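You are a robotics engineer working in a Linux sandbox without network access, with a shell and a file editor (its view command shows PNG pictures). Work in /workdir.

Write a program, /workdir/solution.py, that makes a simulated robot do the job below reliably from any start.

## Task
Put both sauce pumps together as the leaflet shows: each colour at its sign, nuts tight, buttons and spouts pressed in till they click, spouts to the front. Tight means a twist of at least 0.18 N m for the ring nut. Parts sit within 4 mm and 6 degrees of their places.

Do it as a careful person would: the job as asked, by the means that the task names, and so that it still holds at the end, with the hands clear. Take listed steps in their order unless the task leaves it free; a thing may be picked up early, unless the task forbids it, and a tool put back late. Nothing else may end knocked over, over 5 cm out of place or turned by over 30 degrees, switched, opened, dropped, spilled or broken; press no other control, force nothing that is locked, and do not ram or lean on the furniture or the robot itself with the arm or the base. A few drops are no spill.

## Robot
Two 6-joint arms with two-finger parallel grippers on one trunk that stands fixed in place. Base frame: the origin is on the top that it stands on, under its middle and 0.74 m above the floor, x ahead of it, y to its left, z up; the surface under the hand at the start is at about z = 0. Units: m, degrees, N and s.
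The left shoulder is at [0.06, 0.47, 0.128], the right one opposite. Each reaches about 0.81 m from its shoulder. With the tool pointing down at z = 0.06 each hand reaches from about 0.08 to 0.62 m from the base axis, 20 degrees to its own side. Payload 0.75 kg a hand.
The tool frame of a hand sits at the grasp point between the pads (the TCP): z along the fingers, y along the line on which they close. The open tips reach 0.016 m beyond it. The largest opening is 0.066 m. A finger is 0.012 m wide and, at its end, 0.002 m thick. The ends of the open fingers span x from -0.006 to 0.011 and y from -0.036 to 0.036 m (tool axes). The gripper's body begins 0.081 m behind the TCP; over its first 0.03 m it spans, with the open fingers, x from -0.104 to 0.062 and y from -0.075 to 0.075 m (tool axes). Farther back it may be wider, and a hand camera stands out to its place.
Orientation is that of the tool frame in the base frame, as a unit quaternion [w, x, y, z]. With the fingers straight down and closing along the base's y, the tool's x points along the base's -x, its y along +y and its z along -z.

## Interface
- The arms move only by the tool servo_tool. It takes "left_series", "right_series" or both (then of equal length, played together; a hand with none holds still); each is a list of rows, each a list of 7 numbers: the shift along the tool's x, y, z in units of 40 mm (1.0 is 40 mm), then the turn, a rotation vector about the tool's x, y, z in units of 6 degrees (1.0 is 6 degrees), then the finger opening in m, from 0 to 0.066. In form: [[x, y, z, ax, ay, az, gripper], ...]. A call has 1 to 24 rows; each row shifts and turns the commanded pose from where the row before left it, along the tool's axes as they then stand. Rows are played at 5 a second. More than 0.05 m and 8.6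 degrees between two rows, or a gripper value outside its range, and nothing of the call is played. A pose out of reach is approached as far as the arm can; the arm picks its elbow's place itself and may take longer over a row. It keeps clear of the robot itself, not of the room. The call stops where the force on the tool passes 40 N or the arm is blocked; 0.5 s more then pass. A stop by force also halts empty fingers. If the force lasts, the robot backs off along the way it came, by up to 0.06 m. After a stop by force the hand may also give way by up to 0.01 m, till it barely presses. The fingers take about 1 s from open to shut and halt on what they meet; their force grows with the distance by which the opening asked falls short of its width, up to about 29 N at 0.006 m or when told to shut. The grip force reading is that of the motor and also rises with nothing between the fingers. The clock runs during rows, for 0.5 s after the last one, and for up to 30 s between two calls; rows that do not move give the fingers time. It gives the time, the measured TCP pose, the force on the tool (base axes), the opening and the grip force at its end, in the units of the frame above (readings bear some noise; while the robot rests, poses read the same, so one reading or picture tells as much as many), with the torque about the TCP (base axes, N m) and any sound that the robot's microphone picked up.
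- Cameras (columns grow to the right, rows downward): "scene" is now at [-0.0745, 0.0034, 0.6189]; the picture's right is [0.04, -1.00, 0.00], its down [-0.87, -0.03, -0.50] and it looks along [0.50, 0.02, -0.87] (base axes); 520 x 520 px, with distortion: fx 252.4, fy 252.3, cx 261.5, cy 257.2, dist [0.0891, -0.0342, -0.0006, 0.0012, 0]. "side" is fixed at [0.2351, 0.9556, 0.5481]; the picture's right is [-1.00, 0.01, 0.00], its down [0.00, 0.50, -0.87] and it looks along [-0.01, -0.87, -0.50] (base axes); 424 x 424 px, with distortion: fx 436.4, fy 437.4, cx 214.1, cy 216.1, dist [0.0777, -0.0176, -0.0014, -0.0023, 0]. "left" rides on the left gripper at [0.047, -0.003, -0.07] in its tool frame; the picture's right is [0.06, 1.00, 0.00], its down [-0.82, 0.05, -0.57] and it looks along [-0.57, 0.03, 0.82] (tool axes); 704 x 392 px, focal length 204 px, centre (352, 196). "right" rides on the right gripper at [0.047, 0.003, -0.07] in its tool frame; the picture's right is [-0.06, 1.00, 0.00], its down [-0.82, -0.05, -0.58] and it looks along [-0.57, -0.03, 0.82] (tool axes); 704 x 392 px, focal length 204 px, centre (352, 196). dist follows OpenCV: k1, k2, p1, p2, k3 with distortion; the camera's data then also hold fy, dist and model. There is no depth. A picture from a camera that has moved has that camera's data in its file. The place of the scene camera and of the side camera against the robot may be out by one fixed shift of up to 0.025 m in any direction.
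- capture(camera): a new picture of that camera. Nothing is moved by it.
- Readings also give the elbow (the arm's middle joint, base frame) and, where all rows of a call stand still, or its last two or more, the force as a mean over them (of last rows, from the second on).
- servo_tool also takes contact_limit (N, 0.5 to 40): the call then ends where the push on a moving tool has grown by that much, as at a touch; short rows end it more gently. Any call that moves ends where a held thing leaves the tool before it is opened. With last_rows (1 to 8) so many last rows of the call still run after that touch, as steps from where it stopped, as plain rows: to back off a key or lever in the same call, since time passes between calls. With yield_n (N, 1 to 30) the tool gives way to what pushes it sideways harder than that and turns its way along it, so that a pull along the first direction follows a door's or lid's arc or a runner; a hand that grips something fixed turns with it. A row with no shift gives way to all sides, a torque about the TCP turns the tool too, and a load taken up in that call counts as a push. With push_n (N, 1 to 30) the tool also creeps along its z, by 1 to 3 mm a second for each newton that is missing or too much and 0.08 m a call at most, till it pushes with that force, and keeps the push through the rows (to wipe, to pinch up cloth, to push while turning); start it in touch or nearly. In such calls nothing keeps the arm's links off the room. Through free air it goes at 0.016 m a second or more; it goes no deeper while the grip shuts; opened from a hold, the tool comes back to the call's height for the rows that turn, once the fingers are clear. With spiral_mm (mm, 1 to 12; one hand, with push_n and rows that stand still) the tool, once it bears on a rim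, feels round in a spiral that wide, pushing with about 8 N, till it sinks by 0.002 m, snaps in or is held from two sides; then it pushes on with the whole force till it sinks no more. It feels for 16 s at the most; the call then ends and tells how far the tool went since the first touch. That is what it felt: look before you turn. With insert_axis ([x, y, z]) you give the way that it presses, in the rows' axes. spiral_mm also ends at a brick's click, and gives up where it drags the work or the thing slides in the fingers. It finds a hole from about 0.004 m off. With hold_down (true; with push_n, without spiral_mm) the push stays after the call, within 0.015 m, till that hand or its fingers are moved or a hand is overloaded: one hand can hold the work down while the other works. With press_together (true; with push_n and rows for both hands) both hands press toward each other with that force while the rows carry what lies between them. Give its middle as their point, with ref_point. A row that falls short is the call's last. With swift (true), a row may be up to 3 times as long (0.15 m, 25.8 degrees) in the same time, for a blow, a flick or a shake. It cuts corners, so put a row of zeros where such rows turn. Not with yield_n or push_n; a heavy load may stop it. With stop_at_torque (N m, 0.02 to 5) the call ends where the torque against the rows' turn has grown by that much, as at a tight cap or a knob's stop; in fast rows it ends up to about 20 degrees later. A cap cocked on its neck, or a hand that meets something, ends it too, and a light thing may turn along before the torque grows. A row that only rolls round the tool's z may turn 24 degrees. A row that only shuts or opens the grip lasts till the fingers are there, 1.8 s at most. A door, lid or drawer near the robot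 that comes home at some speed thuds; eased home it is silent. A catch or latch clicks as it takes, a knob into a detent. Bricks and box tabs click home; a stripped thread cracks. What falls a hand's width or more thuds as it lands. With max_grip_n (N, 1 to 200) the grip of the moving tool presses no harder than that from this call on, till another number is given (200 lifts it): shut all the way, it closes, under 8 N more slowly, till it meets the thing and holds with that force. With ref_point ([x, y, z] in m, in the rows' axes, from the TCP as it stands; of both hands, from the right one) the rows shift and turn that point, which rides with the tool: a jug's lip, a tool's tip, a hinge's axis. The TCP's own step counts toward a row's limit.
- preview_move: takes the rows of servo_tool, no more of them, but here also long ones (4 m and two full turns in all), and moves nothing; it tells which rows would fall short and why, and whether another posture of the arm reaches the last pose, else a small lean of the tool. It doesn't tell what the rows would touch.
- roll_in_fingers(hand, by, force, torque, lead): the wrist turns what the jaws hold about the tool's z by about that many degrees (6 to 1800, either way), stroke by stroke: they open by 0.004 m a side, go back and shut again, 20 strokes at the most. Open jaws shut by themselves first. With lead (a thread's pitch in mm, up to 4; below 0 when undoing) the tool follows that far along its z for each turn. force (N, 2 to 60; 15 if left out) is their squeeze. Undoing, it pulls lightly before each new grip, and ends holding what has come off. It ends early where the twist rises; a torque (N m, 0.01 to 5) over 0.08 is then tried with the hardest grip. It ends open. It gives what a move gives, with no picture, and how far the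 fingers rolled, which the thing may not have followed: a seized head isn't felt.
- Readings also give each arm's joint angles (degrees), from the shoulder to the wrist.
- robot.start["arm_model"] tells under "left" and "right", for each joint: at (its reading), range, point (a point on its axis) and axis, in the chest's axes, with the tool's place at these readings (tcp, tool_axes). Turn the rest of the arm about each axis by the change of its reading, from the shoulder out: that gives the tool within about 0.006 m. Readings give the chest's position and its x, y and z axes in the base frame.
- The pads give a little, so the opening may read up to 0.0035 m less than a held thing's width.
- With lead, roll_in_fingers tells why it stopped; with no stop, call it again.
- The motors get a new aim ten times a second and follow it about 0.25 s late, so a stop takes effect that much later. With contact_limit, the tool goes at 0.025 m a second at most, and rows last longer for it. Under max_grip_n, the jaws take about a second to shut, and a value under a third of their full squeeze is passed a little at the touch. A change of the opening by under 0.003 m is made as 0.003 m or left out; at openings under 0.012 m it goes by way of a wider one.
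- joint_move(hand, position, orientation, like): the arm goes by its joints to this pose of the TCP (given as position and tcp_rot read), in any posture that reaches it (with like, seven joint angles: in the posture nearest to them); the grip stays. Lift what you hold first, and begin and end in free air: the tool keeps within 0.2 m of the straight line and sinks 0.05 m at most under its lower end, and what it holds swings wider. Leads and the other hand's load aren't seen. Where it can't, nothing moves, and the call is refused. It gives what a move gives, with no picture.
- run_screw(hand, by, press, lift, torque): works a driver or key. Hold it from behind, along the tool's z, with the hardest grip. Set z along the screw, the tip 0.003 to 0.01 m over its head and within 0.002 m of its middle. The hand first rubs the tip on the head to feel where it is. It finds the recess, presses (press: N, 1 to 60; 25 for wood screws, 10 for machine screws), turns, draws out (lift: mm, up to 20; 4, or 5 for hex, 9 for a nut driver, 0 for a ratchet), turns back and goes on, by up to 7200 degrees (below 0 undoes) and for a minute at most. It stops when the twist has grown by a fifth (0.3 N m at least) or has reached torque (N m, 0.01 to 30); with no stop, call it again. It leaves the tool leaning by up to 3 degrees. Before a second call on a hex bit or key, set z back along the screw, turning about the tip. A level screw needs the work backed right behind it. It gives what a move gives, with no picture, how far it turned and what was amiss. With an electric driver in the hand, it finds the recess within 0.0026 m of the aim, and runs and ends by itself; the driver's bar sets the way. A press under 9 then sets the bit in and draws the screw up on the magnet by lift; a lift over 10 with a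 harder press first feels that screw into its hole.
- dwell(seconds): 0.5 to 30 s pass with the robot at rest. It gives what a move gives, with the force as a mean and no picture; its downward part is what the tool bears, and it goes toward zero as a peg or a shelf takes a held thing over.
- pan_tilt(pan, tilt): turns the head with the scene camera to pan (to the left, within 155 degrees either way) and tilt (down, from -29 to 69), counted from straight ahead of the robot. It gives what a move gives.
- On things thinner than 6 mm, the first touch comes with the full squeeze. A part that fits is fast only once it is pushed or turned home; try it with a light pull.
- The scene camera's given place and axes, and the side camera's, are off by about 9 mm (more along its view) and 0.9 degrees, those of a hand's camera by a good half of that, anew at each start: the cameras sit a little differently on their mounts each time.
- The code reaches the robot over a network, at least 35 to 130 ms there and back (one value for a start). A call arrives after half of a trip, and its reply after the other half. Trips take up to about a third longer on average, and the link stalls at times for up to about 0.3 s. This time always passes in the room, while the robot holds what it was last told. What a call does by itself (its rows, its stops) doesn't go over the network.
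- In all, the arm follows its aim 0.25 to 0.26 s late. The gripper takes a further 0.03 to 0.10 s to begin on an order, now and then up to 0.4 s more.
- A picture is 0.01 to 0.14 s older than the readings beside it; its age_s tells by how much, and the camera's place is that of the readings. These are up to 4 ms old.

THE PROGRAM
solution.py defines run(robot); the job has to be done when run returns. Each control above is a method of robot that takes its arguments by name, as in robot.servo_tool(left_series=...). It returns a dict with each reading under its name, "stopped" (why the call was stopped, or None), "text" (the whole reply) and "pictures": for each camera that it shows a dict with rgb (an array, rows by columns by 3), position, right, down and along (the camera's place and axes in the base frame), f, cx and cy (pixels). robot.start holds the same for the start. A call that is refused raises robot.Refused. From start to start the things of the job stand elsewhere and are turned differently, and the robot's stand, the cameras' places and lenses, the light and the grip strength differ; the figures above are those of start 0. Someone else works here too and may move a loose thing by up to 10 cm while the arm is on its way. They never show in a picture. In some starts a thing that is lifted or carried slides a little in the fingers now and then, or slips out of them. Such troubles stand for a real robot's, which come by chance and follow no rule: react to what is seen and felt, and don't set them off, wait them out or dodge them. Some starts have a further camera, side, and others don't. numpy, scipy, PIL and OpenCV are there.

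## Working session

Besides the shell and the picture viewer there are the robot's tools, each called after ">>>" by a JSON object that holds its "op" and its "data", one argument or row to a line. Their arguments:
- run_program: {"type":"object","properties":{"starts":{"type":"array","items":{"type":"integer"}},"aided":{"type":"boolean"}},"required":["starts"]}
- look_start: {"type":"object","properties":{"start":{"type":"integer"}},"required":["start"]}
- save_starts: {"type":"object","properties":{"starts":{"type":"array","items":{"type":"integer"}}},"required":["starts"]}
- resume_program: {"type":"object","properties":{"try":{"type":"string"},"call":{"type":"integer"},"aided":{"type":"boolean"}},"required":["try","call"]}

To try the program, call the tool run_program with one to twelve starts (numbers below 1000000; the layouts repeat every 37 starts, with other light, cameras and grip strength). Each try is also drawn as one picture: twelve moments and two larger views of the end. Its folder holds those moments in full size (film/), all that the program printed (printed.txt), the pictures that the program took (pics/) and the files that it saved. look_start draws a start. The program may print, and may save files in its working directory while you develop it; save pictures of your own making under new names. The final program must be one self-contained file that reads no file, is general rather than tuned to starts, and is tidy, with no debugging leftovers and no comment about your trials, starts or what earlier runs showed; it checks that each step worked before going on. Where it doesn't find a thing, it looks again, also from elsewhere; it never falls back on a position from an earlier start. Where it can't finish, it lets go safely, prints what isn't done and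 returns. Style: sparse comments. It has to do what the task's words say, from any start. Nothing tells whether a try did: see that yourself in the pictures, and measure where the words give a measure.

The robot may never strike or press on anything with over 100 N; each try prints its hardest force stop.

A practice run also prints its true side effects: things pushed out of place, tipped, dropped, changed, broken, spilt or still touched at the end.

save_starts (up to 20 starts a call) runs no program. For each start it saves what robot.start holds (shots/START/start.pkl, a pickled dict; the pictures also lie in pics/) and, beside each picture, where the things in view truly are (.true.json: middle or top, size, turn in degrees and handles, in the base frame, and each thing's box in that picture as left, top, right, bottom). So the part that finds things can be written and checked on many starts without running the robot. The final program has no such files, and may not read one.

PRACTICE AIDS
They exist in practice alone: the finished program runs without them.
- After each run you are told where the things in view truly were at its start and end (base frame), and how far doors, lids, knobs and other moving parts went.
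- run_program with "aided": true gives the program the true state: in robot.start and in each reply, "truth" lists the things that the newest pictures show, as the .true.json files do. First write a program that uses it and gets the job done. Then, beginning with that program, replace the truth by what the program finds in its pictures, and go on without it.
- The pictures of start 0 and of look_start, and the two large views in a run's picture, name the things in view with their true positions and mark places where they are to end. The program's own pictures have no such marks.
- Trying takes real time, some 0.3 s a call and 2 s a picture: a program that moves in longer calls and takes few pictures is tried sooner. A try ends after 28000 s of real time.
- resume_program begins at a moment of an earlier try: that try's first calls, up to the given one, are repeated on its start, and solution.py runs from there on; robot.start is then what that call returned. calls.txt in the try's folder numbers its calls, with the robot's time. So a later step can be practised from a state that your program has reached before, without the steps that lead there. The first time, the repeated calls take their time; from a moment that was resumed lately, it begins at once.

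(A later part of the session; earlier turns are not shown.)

```bash
cd /workdir; ls; wc -l src/*
```

```text
__pycache__
pics
runs
shots
solution.py
src
start0
w
   113 src/a_base.py
   175 src/c_calib.py
   515 src/e_parts.py
   147 src/f_room.py
   308 src/g_arm.py
   157 src/h_plan.py
   567 src/i_job.py
  1982 total
```

```bash
cd /workdir; cat src/a_base.py src/c_calib.py
```

```text
"""Puts two sauce pumps together with a two-armed robot."""
import contextlib
import copy
import functools
import itertools

import cv2
import numpy as np
from scipy import ndimage, sparse
from scipy.spatial.transform import Rotation

SIDE = {'left': 1, 'right': -1}
UP = np.array([0.0, 0.0, 1.0])
OPEN = 0.066
rad, deg, norm = np.radians, np.degrees, np.linalg.norm


class Trouble(Exception):
    """A step did not work; it may be tried again."""


class NoWay(Trouble):
    """A move was not begun, as there is no safe way for it."""


# ---------------------------------------------------------------- geometry

def unit(v):
    v = np.asarray(v, float)
    return v / np.maximum(norm(v, axis=-1, keepdims=True), 1e-12)


def dot(a, b):
    return (a * b).sum(-1)


def about(axis, angle):
    """Rotation about a coordinate axis, for one angle or many."""
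    c, s = np.cos(angle), np.sin(angle)
    i, j = (axis + 1) % 3, (axis + 2) % 3
    R = np.zeros(np.shape(angle) + (3, 3))
    R[..., axis, axis], R[..., i, i], R[..., j, j], R[..., j, i], R[..., i, j] = 1, c, c, s, -s
    return R


rx, ry, rz = (functools.partial(about, axis) for axis in range(3))


def turn(v):
    return Rotation.from_rotvec(v).as_matrix()


def turn_of(R):
    return Rotation.from_matrix(R).as_rotvec()


def swing(a, b):
    """The shortest rotation that takes direction a to direction b."""
    n = np.cross(a, b)
    return turn(unit(n) * np.arctan2(norm(n), np.dot(a, b)))


def between(a, b):
    return deg(np.arctan2(norm(np.cross(a, b)), np.dot(a, b)))


def wrap(a):
    return (a + np.pi) % (2 * np.pi) - np.pi


def hand_down(yaw, pitch=0.0, lean=0.0):
    """Tool axes: fingers down, pitched toward the heading yaw, leaned sideways (degrees)."""
    return rz(rad(yaw)) @ ry(-rad(pitch)) @ np.diag([-1.0, 1.0, -1.0]) @ rx(rad(lean))


# ---------------------------------------------------------------- kinematics

UPPER_ARM = np.array([0.0595, 0.0, 0.3])
FOREARM, HAND = 0.3, 0.1998
JOINT_LOW = rad([-110, -33, 26, -150, 12, -168])
JOINT_HIGH = rad([125, 63, 158, 150, 120, 168])
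SLACK = rad(3)


def shoulder(side):
    return np.array([0.06, 0.47 * side, 0.128])


def forward(side, q):
    """TCP, tool axes, elbow and wrist."""
    q = np.moveaxis(q, -1, 0)
    R = rz(-side * q[0]) @ ry(q[1])
    elbow = shoulder(side) + R @ UPPER_ARM
    R = R @ ry(q[2])
    wrist = elbow + FOREARM * R[..., 2]
    R = R @ rz(-side * q[3]) @ ry(q[4]) @ rz(-side * q[5])
    return wrist + HAND * R[..., 2], R, elbow, wrist


def inverse(side, p, R, slack=0.0):
    """Joint angles with the elbow up; NaN where the pose is out of reach."""
    x, y, z = np.moveaxis(p - HAND * R[..., 2] - shoulder(side), -1, 0)
    a, b, d = norm(UPPER_ARM), FOREARM, np.sqrt(x * x + y * y + z * z)
    bend, heading = np.arctan2(UPPER_ARM[0], UPPER_ARM[2]), np.arctan2(y, x)
    q1 = np.arccos(z / d) - np.arccos(np.clip((a * a + d * d - b * b) / (2 * a * d), -1, 1)) - bend
    q2 = np.pi - np.arccos(np.clip((a * a + b * b - d * d) / (2 * a * b), -1, 1)) + bend
    M = np.swapaxes(rz(heading) @ ry(q1 + q2), -1, -2) @ R
    q = np.stack([-side * heading, q1, q2, -side * np.arctan2(M[..., 1, 2], M[..., 0, 2]),
                  np.arccos(np.clip(M[..., 2, 2], -1, 1)), -side * np.arctan2(M[..., 2, 1], -M[..., 2, 0])], -1)
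    within = ((q > JOINT_LOW - slack) & (q < JOINT_HIGH + slack)).all(-1) & (np.hypot(x, y) > 0.12)
    return np.where(within[..., None], q, np.nan)


# ---------------------------------------------------------------- pictures and calibration

CAMERA = np.array([0.047, 0.0, -0.07])
CAMERA_AXES = {1: turn(rad([-28.1, -26.45, 83.65])), -1: turn(rad([-26.9, -28.55, 90.2]))}
# Corners of a finger's two sections: x, distance outward from the pad, z.
FINGER = [np.array([[-2, 0, 16.5], [10, 0, 16.5], [-2, 2, 16.5], [10, 2, 16.5],
                    [-19, 7, -38], [22, 7, -38], [-19, 24, -38], [22, 24, -38]]) / 1000,
          np.array([[-19, 7, -38], [22, 7, -38], [-19, 24, -38], [22, 24, -38], [30, 9, -47], [30, 31, -47],
                    [32, 60, -58], [-25, 60, -58], [-25, 8, -58], [36, 8, -58]]) / 1000]


def packed(image):
    """Fixed-point form of an image, which pick reads back."""
    return np.int16(np.clip(256 * image, -32000, 32000))


def pick(image, uv):
    """The image's values at pixel positions of any shape."""
    flat = uv.reshape(-1, 2).astype(np.float32)
    grid = np.resize(flat, (-(-len(flat) // 512), 512, 2)) if len(flat) else np.zeros((1, 1, 2), np.float32)
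    values = cv2.remap(image, grid, None, cv2.INTER_LINEAR).reshape(-1, *image.shape[2:])[:len(flat)]
    return values.reshape(uv.shape[:-1] + image.shape[2:]) / np.float32(256 if image.dtype == np.int16 else 1)


def blur(image, sigma):
    return cv2.GaussianBlur(image, (0, 0), sigma)


class View:
    """A hand camera's picture with the place from which it was taken."""

    def __init__(self, picture, side, q, opening, errors):
        self.rgb = np.ascontiguousarray(picture['rgb'], np.uint8)
        self.side, self.q, self.opening = side, q, opening
        self.f = float(picture['f'])
        self.centre = np.array([picture['cx'] - 0.5, picture['cy'] - 0.5])
        self.place(errors)

    def placed(self, errors):
        """True camera and tool poses, given the errors of the joints' zeros, the camera's mount and the arm's foot."""
        p, R = forward(self.side, self.q + errors[:6])[:2]
        p, mount = p + errors[12:], CAMERA - [0, 0.003 * self.side, 0] + errors[6:9]
        return p + R @ mount, R @ CAMERA_AXES[self.side] @ turn(errors[9:12]), (p, R)

    def place(self, errors):
        self.C, self.R, self.hand = self.placed(errors)
        self.free = self.free_mask(2)

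    def project(self, points):
        P = (points - self.C) @ self.R
        return self.f * P[..., :2] / np.maximum(P[..., 2:], 0.004) + self.centre

    def shows(self, points, blockers):
        shown = (pick(self.free, self.project(points)) > 0) & ((points - self.C) @ self.R[:, 2] > 0.02)
        for thing in blockers:
            shown[shown] = ~thing.hides(points[shown], self.C)
        return shown

    def free_mask(self, margin):
        """1 where the picture shows the room and not the hand's own fingers."""
        mask = np.ones(self.rgb.shape[:2], np.uint8)
        for sign, corners in itertools.product((-1, 1), FINGER):
            corners = (corners + [0, self.opening / 2, 0]) * [1, sign, 1]
            uv = self.project(self.hand[0] + corners @ self.hand[1].T)
            cv2.fillConvexPoly(mask, cv2.convexHull(np.round(uv).astype(np.int32)), 0)
        mask[[0, -1]] = mask[:, [0, -1]] = 0
        return cv2.erode(mask, np.ones((2 * margin + 1,) * 2, np.uint8))

    def maps(self):
        """Edges (their direction as a doubled angle, their strength against the grain), brightness, texture, ripple,
        and how well each pixel suits each finish, from 0 to 255."""
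        tone = blur(np.sqrt(self.rgb.astype(np.float32) + 4), 0.6)
        gx, gy = (cv2.Scharr(tone, -1, *d, scale=1 / 32) for d in ((1, 0), (0, 1)))
        xx, yy, xy = (gx * gx).sum(2), (gy * gy).sum(2), (gx * gy).sum(2)
        grain = np.float32(0.015 + 4 * np.median(xx + yy))
        edges, power = np.dstack([xx - yy, 2 * xy]) / grain, (xx + yy)[..., None] / grain
        white, texture = blur(tone.min(2), 0.6), np.log1p(blur(power, 0.8))
        rgb = blur(self.rgb.astype(np.float32), 0.8) + 4
        fingers = rgb[self.free == 0][::7]
        r, g, b = np.moveaxis(rgb / np.median(fingers / fingers[:, 1:2], 0).astype(np.float32), 2, 0)
        light, chrome = (r + g + b) / 3, ramp(blur(texture, 1.2), 0.5, 2.4)
        glint = cv2.dilate(white, np.ones((3, 3))) - cv2.medianBlur(np.uint8(15 * white), 21) / np.float32(15)
        finishes = {'red': ramp(r / np.maximum(g, b), 1.45, 1.9),
                    'yellow': ramp(g / b, 1.6, 2.0) * ramp(g / r, 0.55, 0.68),
                    'wood': ramp(r / b, 1.12, 1.25) * ramp(b / g, 0.5, 0.6) * ramp(g / b, 1.0, 1.08),
                    'black': ramp(cv2.medianBlur(np.uint8(np.minimum(light, 255)), 25) / light, 1.3, 2.5),
                    'chrome': chrome, 'shine': chrome * ramp(blur(glint, 1.2), 0.5, 3)}
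        ripple = white - blur(white, 2.5)
        return {'edges': packed(edges / np.sqrt(power + 1e-6)), 'lines': packed(blur(edges / (power + 1), 0.8)),
                'white': packed(white), 'texture': packed(texture), 'ripple': packed(ripple / np.sqrt(blur(ripple ** 2, 3) + 0.1)),
                **{finish: np.uint8(255 * share) for finish, share in finishes.items()}}

    def read(self, name, points):
        return pick(self.maps[name], self.project(points))


def ramp(x, low, high):
    return np.clip((x - low) / (high - low), 0, 1)


def match_features(views):
    """Pixel pairs that show the same spot: view numbers a, b and the pixels in each."""
    sift = cv2.SIFT_create(1500, contrastThreshold=0.012)
    found = []
    for v in views:
        keys, d = sift.detectAndCompute(cv2.cvtColor(v.rgb, cv2.COLOR_RGB2GRAY), v.free_mask(14))
        d = np.zeros((0, 128), np.float32) if d is None else d
        found.append((np.array([k.pt for k in keys]).reshape(-1, 2) - 0.25,
                      np.sqrt(d / (d.sum(1, keepdims=True) + 1e-6))))
    pairs = []
    for a, b in itertools.combinations(range(len(views)), 2):
        (ua, da), (ub, db) = found[a], found[b]
        if min(len(ua), len(ub)) < 10:
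            continue
        alike = da @ db.T
        own, best = np.arange(len(ua)), alike.argmax(1)
        first, mutual = alike[own, best], alike.argmax(0)[best] == own
        alike[own, best] = 0
        keep = mutual & (1 - first < 0.75 ** 2 * (1 - alike.max(1)))
        if keep.sum() >= 6:
            pairs.append(np.c_[np.tile([a, b], (keep.sum(), 1)), ua[keep], ub[best[keep]]])
    if not pairs:
        raise Trouble('the pictures have nothing in common')
    pairs = np.vstack(pairs)
    return pairs[:, 0].astype(int), pairs[:, 1].astype(int), pairs[:, 2:4], pairs[:, 4:]


ERROR_SPREAD = np.r_[rad([1, 0.6, 0.6, 3, 3, 3]), 0.006, 0.003, 0.007, rad([0.4] * 3), 0.003, 0.003, 0.002]
READING_NOISE = np.r_[[0.0002] * 3, rad([0.035] * 3)]


def calibrate(views, pairs):
    """Fits both arms' errors so that the rays of matched pixels meet.

    Places the views and returns the errors by side and the points that were seen."""
    ia, ib, ua, ub = pairs
    n, m, f = len(views), len(ERROR_SPREAD), views[0].f
    la, lb = (unit(np.c_[(u - views[0].centre) / f, np.ones(len(u))]) for u in (ua, ub))
    errors, noise = np.zeros((2, m)), np.zeros((n, 6))
    prior = 1 / np.r_[np.tile(ERROR_SPREAD, 2), np.tile(READING_NOISE, n)] ** 2
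    columns = np.c_[ia[:, None] * 6 + np.arange(6), ib[:, None] * 6 + np.arange(6)]
    crowd = np.bincount(ia * n + ib)[ia * n + ib]
    chain = np.c_[np.zeros((6 * n, 2 * m)), np.eye(6 * n)]
    for rounds, scale in enumerate(np.r_[np.geomspace(25, 0.6, 16), [0.5] * 8]):
        for i, v in enumerate(views):
            k = int(v.side < 0)
            C, R, _ = v.placed(errors[k])
            for j in range(m if rounds % 6 == 0 else 0):
                C1, R1, _ = v.placed(errors[k] + 1e-5 * np.eye(m)[j])
                chain[6 * i:6 * i + 6, m * k + j] = np.r_[C1 - C, turn_of(R1 @ R.T)] / 1e-5
            v.C, v.R = C + noise[i, :3], turn(noise[i, 3:]) @ R
        Cs, Rs = np.array([v.C for v in views]), np.array([v.R for v in views])
        a, b = np.einsum('nij,nj->ni', Rs[ia], la), np.einsum('nij,nj->ni', Rs[ib], lb)
        t, ab = Cs[ib] - Cs[ia], np.cross(a, b)
        bt, ta = np.cross(b, t), np.cross(t, a)
        spread = np.sqrt(dot(bt, bt) * la[:, 2] ** 2 + dot(ta, ta) * lb[:, 2] ** 2) / f + 1e-9
        miss, sine2 = dot(t, ab) / spread, dot(ab, ab) + 1e-9
        far_a, far_b = -dot(bt, ab) / sine2, dot(ta, ab) / sine2
        valid = (far_a > 0.06) & (far_b > 0.06) & (norm(t, axis=1) > 0.03)
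        weight = valid / (1 + (miss / scale) ** 2) ** 2 / scale ** 2 / (1 + crowd / 100)
        by_t = ab - t * (dot(t, ab) / np.maximum(dot(t, t), 1e-9))[:, None]
        J = np.c_[-by_t, np.cross(a, bt), by_t, np.cross(b, ta)] / spread[:, None]
        J = sparse.csr_matrix((J.ravel(), columns.ravel(), np.arange(len(J) + 1) * 12), (len(J), 6 * n))
        H = chain.T @ (J.T @ sparse.diags(weight) @ J).toarray() @ chain + np.diag(prior)
        x = np.r_[errors.ravel(), noise.ravel()]
        x = x - np.linalg.solve(H, chain.T @ (J.T @ (weight * miss)) + prior * x)
        errors, noise = x[:2 * m].reshape(2, m), x[2 * m:].reshape(n, 6)
    for v in views:
        v.place(errors[int(v.side < 0)])
    good = valid & (np.abs(miss) < 0.7) & (sine2 > 0.03)
    points = (Cs[ia] + a * far_a[:, None] + Cs[ib] + b * far_b[:, None])[good] / 2
    return {1: errors[0], -1: errors[1]}, points
```

```bash
cd /workdir; sed -n 1,280p src/e_parts.py
```

```text
# ---------------------------------------------------------------- shapes (given in mm)

def circle(n):
    a = (np.arange(n) + 0.5) * 2 * np.pi / n
    return np.c_[np.cos(a), np.sin(a), 0 * a]


def spaced(a, b, step):
    n = max(int(norm(np.subtract(b, a)) / step), 1)
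    return a + np.subtract(b, a) * (np.arange(n)[:, None] + 0.5) / n


class Block:
    """A box or a cylinder that the arms keep clear of."""

    def __init__(self, middle, half, R=np.eye(3)):
        self.middle, self.half, self.R = np.array(middle, float), np.array(half, float), R

    def distance(self, points):
        d = np.abs((points - self.middle) @ self.R)
        if len(self.half) == 2:
            d = np.stack([np.hypot(d[..., 0], d[..., 1]), d[..., 2]], -1)
        d = d - self.half
        return norm(np.maximum(d, 0), axis=-1) + np.minimum(d.max(-1), 0)


def post(x, y, radius, top, bottom=0.0):
    return Block([x, y, (top + bottom) / 2], [radius, (top - bottom) / 2])


class Solid:
    """A body of revolution; its profile runs from the bottom's middle outward, up, and into the bore."""
    round = True

    def __init__(self, profile):
        self.r, self.z = np.array(profile, float).T / 1000
        self.normals = unit(np.c_[np.diff(self.z), -np.diff(self.r)])
        self.radius, self.bottom, self.height = self.r.max(), self.z.min(), self.z.max()
        self.outside = slice(0, self.z.argmax() + 1)
        corners = np.c_[self.r, self.z][self.outside]
        rings = np.vstack([corners, *(spaced(a, b, 0.012) for a, b in zip(corners, corners[1:]) if b[1] - a[1] > 0.02)])
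        self.cloud = np.vstack([circle(12) * r + z * UP for r, z in rings if r])
        self.blocks = [post(0, 0, self.r[k:k + 2].max(), self.z[k + 1], self.z[k])
                       for k in range(self.outside.stop - 1) if self.z[k + 1] > self.z[k]]

    def hides(self, points, eye):
        r, z = self.r[self.outside] - 0.0004, self.z[self.outside]
        ray = eye - points
        t = (z - points[:, 2:]) / (ray[:, 2:] + 1e-12)
        through = norm(points[:, None, :2] + t[..., None] * ray[:, None, :2], axis=2) < r
        nearest = points + ray * np.clip(-dot(points[:, :2], ray[:, :2]) / (dot(ray[:, :2], ray[:, :2]) + 1e-12), 0, 1)[:, None]
        girth = np.minimum(*(np.interp(nearest[:, 2] + margin, z, r, 0, 0) for margin in (-0.0003, 0.0003)))
        hidden = (through & (t > 0.001) & (t < 1)).any(1) | (norm(nearest[:, :2], axis=1) < girth)
        at_mouth = np.maximum(norm(points[:, :2], axis=1), norm(points[:, :2] + t[:, -1:] * ray[:, :2], axis=1))
        return hidden & (at_mouth >= self.r[-1])

    def edges(self, eye):
        """Points and directions of the creases and outlines that show from eye."""
        found, far, bearing = [], norm(eye[:2]), np.arctan2(eye[1], eye[0])
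        for k in range(1, len(self.r) - 1):
            r, z, (a, b) = self.r[k], self.z[k], self.normals[k - 1:k + 1]
            out = circle(int(8 + r * 1300))
            facing = np.c_[out @ eye - r, np.full(len(out), eye[2] - z)] @ np.c_[a, b] > 0
            out = out[facing.any(1) if a[0] * b[1] > a[1] * b[0] else facing.all(1)]
            found.append((out * r + z * UP, np.cross(UP, out), k < self.outside.stop))
            if k + 1 < self.outside.stop and b[0] > 0.5 and self.z[k + 1] - z > 0.003:
                cos = (r - b[1] * (eye[2] - z) / b[0]) / (far + 1e-9)
                for angle in bearing + np.array([-1, 1]) * np.arccos(cos) if abs(cos) < 1 else ():
                    out = np.array([np.cos(angle), np.sin(angle), 0])
                    ends = out * r + z * UP, out * self.r[k + 1] + self.z[k + 1] * UP
                    line = spaced(*ends, 0.003)
                    found.append((line, 0 * line + unit(ends[1] - ends[0]), True))
        points, along = (np.vstack([f[i] for f in found]) for i in (0, 1))
        shown = ~(np.concatenate([np.full(len(f[0]), f[2]) for f in found]) & self.hides(points, eye))
        return points[shown], along[shown]


class Spout:
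    """A bent tube on a collar, with its origin at the end of the plug below the collar and its mouth toward +x."""
    round, radius, bottom = False, 0.005, 0.0
    LINE = np.array([(u, 0, z) for u, z in [(0, 24), (0, 51), (3, 60), (13, 67), (55, 68), (68, 62), (75, 43)]]) / 1000
    COLLAR = Solid([(0, 13), (9, 13), (9, 24), (0, 24)])

    def __init__(self):
        pieces = list(zip(self.LINE, self.LINE[1:]))
        self.spine = np.vstack([spaced(a, b, 0.003) for a, b in pieces])
        self.along = unit(ndimage.gaussian_filter1d(np.gradient(self.spine, axis=0), 0.8, 0, mode='nearest'))
        self.cloud = np.vstack([np.zeros(3), self.COLLAR.cloud, *(self.spine[::2] + d * self.radius for d in (*circle(4), UP, -UP))])
        self.blocks = [Block((a + b) / 2, [self.radius, norm(b - a) / 2 + 0.002], swing(UP, unit(b - a))) for a, b in pieces]
        self.blocks.append(post(0, 0, 0.009, 0.024))

    def hides(self, points, eye):
        ray, to = unit(eye - points)[:, None], self.spine - points[:, None]
        by_tube = ((norm(np.cross(to, ray), axis=2) < 0.85 * self.radius) & (dot(to, ray) > self.radius)).any(1)
        return by_tube | self.COLLAR.hides(points, eye)

    def edges(self, eye):
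        """The tube's outline is that of a row of balls: two sides of each, or a cap where it is seen end on."""
        rays = unit(eye - self.spine)
        aside = np.cross(self.along, rays)
        out = circle(14)[:, None, :2] @ np.stack([np.cross(unit(aside), rays), unit(aside)], 1)[:, None]
        ball, k = np.nonzero((norm(aside, axis=1) < 0.5)[:, None] | (np.arange(14) % 7 == 3))
        out = out[ball, k, 0]
        points = self.spine[ball] + self.radius * out
        clear = norm(np.cross(self.spine - points[:, None], unit(eye - points)[:, None]), axis=2).min(1) > 0.96 * self.radius
        rim, around = self.COLLAR.edges(eye)
        points, along = np.vstack([points[clear], rim]), np.vstack([np.cross(out, rays[ball])[clear], around])
        shown = ~self.hides(points, eye)
        return points[shown], along[shown]


class Stand:
    """Origin on the top plate's middle; x runs from the red sign to the yellow one, the front is at -y."""
    round = False
    HALF, HEIGHT = np.array([0.127, 0.072]), 0.1257
    NECKS = {'red': np.array([-0.06, 0.015, 0]), 'yellow': np.array([0.06, 0.015, 0])}
    TO_SOCKET = np.array([0, -0.057, 0])
    NECK = Solid([(0, 0), (20.5, 0), (20.5, 15.3), (18, 15.3), (16.2, 13.3), (16.2, 0)])
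    SOCKET = Solid([(0, 0), (11, 0), (11, 13.3), (7.5, 13.3), (5.5, 11.3), (5.5, 0)])
    blocks = [Block([0, 0, -HEIGHT / 2], [*HALF, HEIGHT / 2]), *(post(x, 0.015, 0.0215, 0.0153) for x in (-0.06, 0.06)),
              *(post(x, -0.042, 0.011, 0.0133) for x in (-0.06, 0.06))]

    def hides(self, points, eye):
        low, high = np.r_[-self.HALF, -self.HEIGHT], np.r_[self.HALF, -0.001]
        a, b = ((corner - points) / (eye - points + 1e-12) for corner in (low, high))
        return np.maximum(np.minimum(a, b).max(1), 0) < np.minimum(np.maximum(a, b).min(1), 1)

    def edges(self, eye):
        found = []
        for neck in self.NECKS.values():
            out = circle(60)
            out = out[~self.NECK.hides(out * 0.04, eye - neck)]
            found.append((neck + out * 0.04, np.cross(UP, out)))
            for solid, at in ((self.NECK, neck), (self.SOCKET, neck + self.TO_SOCKET)):
                points, along = solid.edges(eye - at)
                found.append((at + points[points[:, 2] > 0.011], along[points[:, 2] > 0.011]))
        return tuple(np.vstack([f[i] for f in found]) for i in (0, 1))


class Tray:
    HALF, FLOOR, RIM = 0.12, 0.008, 0.013
    blocks = [Block(rz(a) @ [0.1175, 0, 0.0065], [0.0025, 0.12, 0.0065], rz(a)) for a in rad([0, 90, 180, 270])]
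    blocks.append(Block([0, 0, 0], [HALF, HALF, FLOOR - 0.002]))

    def edges(self, eye):
        side = spaced([self.HALF, -self.HALF, 0], [self.HALF, self.HALF, 0], 0.008)
        sides = [rz(a) for a in rad([0, 90, 180, 270])]
        return (np.vstack([side @ R.T + UP * (0.003 if eye @ R[:, 0] > self.HALF else self.RIM) for R in sides]),
                np.vstack([0 * side + R[:, 1] for R in sides]))


class Kind:
    """A sort of part: its shape, its finish, points inside it that show the finish, and whether it may lie."""

    def __init__(self, name, shape, finish, marrow, may_lie=False):
        self.name, self.shape, self.finish, self.may_lie = name, shape, finish, may_lie
        self.marrow = np.array(marrow, float) / 1000
        self.core, self.sort = self.marrow[0], name.split()[-1]

    def stances(self, lying):
        """Ways to rest: the part's axes, and the height of its core over the floor."""
        if not lying:
            return [(rz(a), self.core[2] - self.shape.bottom) for a in rad([0] if self.shape.round else np.arange(0, 360, 8))]
        tip = np.pi / 2 + (rad(8.8) if 'plunger' in self.name else 0)
        lift = -((self.shape.cloud - self.core) @ ry(tip).T)[:, 2].min()
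        return [(rz(a) @ ry(tip), lift) for a in rad(np.arange(0, 360, 12))]


def axial(*heights):
    return [(0, 0, z) for z in heights]


PLUNGER = Solid([(0, 0), (13, 0), (13, 12), (5, 12), (5, 64), (0, 64)])
BUTTON = Solid([(0, 0), (12, 0), (12, 12), (19, 12), (19, 24), (15, 28), (0, 28)])
KINDS = {kind.name: kind for kind in [
    Kind('barrel', Solid([(0, 0), (14, 0), (16, 2), (16, 80), (19, 80), (19, 92), (13.8, 92), (13.4, 80)]),
         'chrome', [(0, 0, 91), *(circle(6) * 16 + 91 * UP)], True),
    Kind('ball', Solid([(0, -8), (4, -7), (7, -4), (8, 0), (7, 4), (4, 7), (0, 8)]), 'shine', axial(0)),
    Kind('spring', Solid([(0, 0), (13, 0), (13, 50), (10.6, 50), (10.6, 0)]), 'chrome', axial(25, 10, 40), True),
    Kind('nut', Solid([(0, 0), (26, 0), (26, 28), (5.8, 28), (5.8, 26)]), 'black', axial(27)),
    Kind('spout', Spout(), 'chrome', [(35, 0, 67.5), (0, 0, 45), (13, 0, 67), (58, 0, 68), (72, 0, 52)]),
    *(Kind(f'{colour} plunger', PLUNGER, colour, axial(6, 25, 40, 55), True) for colour in Stand.NECKS),
    *(Kind(f'{colour} button', BUTTON, colour, [(0, 0, 20), (11, 0, 20), (-11, 0, 20), (0, 11, 20), (0, -11, 20)])
      for colour in Stand.NECKS)]}


class Thing:
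    """A shape at a place."""

    def __init__(self, shape, p, R, kind=None):
        self.shape, self.p, self.R, self.kind = shape, np.array(p, float), R, kind
        self.score, self.pattern = 0.0, None

    def at(self, local):
        return self.p + np.asarray(local) @ self.R.T

    def put(self, p, R):
        other = copy.copy(self)
        other.p, other.R = p, R
        return other

    def copy(self, shift=0.0):
        return self.put(self.p + shift, self.R)

    def seen_from(self, p, R):
        return self.put((self.p - p) @ R, R.T @ self.R)

    def carried_to(self, p, R):
        return self.put(p + R @ self.p, R @ self.R)

    def turned(self, D, pivot):
        return self.put(pivot + D @ (self.p - pivot), D @ self.R)

    @property
    def middle(self):
        return self.at((self.shape.cloud.min(0) + self.shape.cloud.max(0)) / 2)

    @property
    def blocks(self):
        return [Block(self.at(b.middle), b.half, self.R @ b.R) for b in self.shape.blocks]

    def hides(self, points, eye):
        return self.shape.hides((points - self.p) @ self.R, (eye - self.p) @ self.R)

    def edges(self, view, blockers):
        """Edge points in the room, and their directions in the picture."""
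        points, along = self.shape.edges((view.C - self.p) @ self.R)
        points = self.at(points)
        shown = view.shows(points, blockers)
        points, along = points[shown], along[shown] @ self.R.T
        return points, unit(view.project(points + 1e-4 * along) - view.project(points))


# ---------------------------------------------------------------- finding things

UNMOVED = np.zeros((1, 3))
STAND_IN_SIGHT = 0.22
SUNK = ('ball', 'spring')
# How far a fit may shift and turn a part: on the table, seen from afar and from close by; in the fingers.
LOOSE = np.r_[0.004, 0.004, 0.003, rad([1.5, 1.5, 8])]
STANDING = np.r_[0.002, 0.002, 0.0004, rad([0.5, 0.5, 3])]
HELD = np.r_[0.0005, 0.0007, 0.0007, rad([0.5, 1, 1.5])]


def doubled(direction):
    """The doubled angle of the normal to an edge that runs this way."""
    x, y = direction[..., 0], direction[..., 1]
    return np.stack([y * y - x * x, -2 * x * y], -1)


def watching(views, point, blockers, most=9):
    views = [v for v in views if norm(v.C - point) < 0.6 and v.shows(point[None], blockers)[0]]
    return sorted(views, key=lambda v: norm(v.C - point))[:most]


def edge_score(thing, views, blockers, shifts=UNMOVED):
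    """How well the thing's edges match the pictures at each of these shifts, from 0 to 1."""
    total, count = np.zeros(len(shifts)), 40
    for v in views:
        points, along = thing.edges(v, blockers)
        total += dot(v.read('lines', points + shifts[:, None]), doubled(along)).sum(1)
        count += len(points)
    return total / count


def ranked(values, first, last):
    return np.sort(values.reshape(len(values), -1), 1)[:, first:last].mean(1)


def ball_score(middles, views):
    """How much a ball at each of these places would stand out by its gleam and its reflections."""
    total = 0
    for v in views:
        rings = np.array([1.5, 3, 4.5, 6, 8, 10, 13])[:, None, None] / 1000 * circle(12) @ swing(UP, unit(middles[0] - v.C)).T
        white, texture = (v.read(name, middles[:, None, None] + rings) for name in ('white', 'texture'))
        gleam = white[:, :3].mean((1, 2)) - ranked(white[:, 4], 3, 12)
        glint = ranked(white[:, :4], -6, None) - ranked(white[:, 5:], -6, -3)
        busy = ranked(texture[:, 1:4], 0, 27) - ranked(texture[:, 6], 4, 11)
        total += np.clip(np.c_[gleam / 4, glint / 4, busy / 2.5], -1, 1) @ [0.4, 0.35, 0.25]
    return total / (len(views) + 1)
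```

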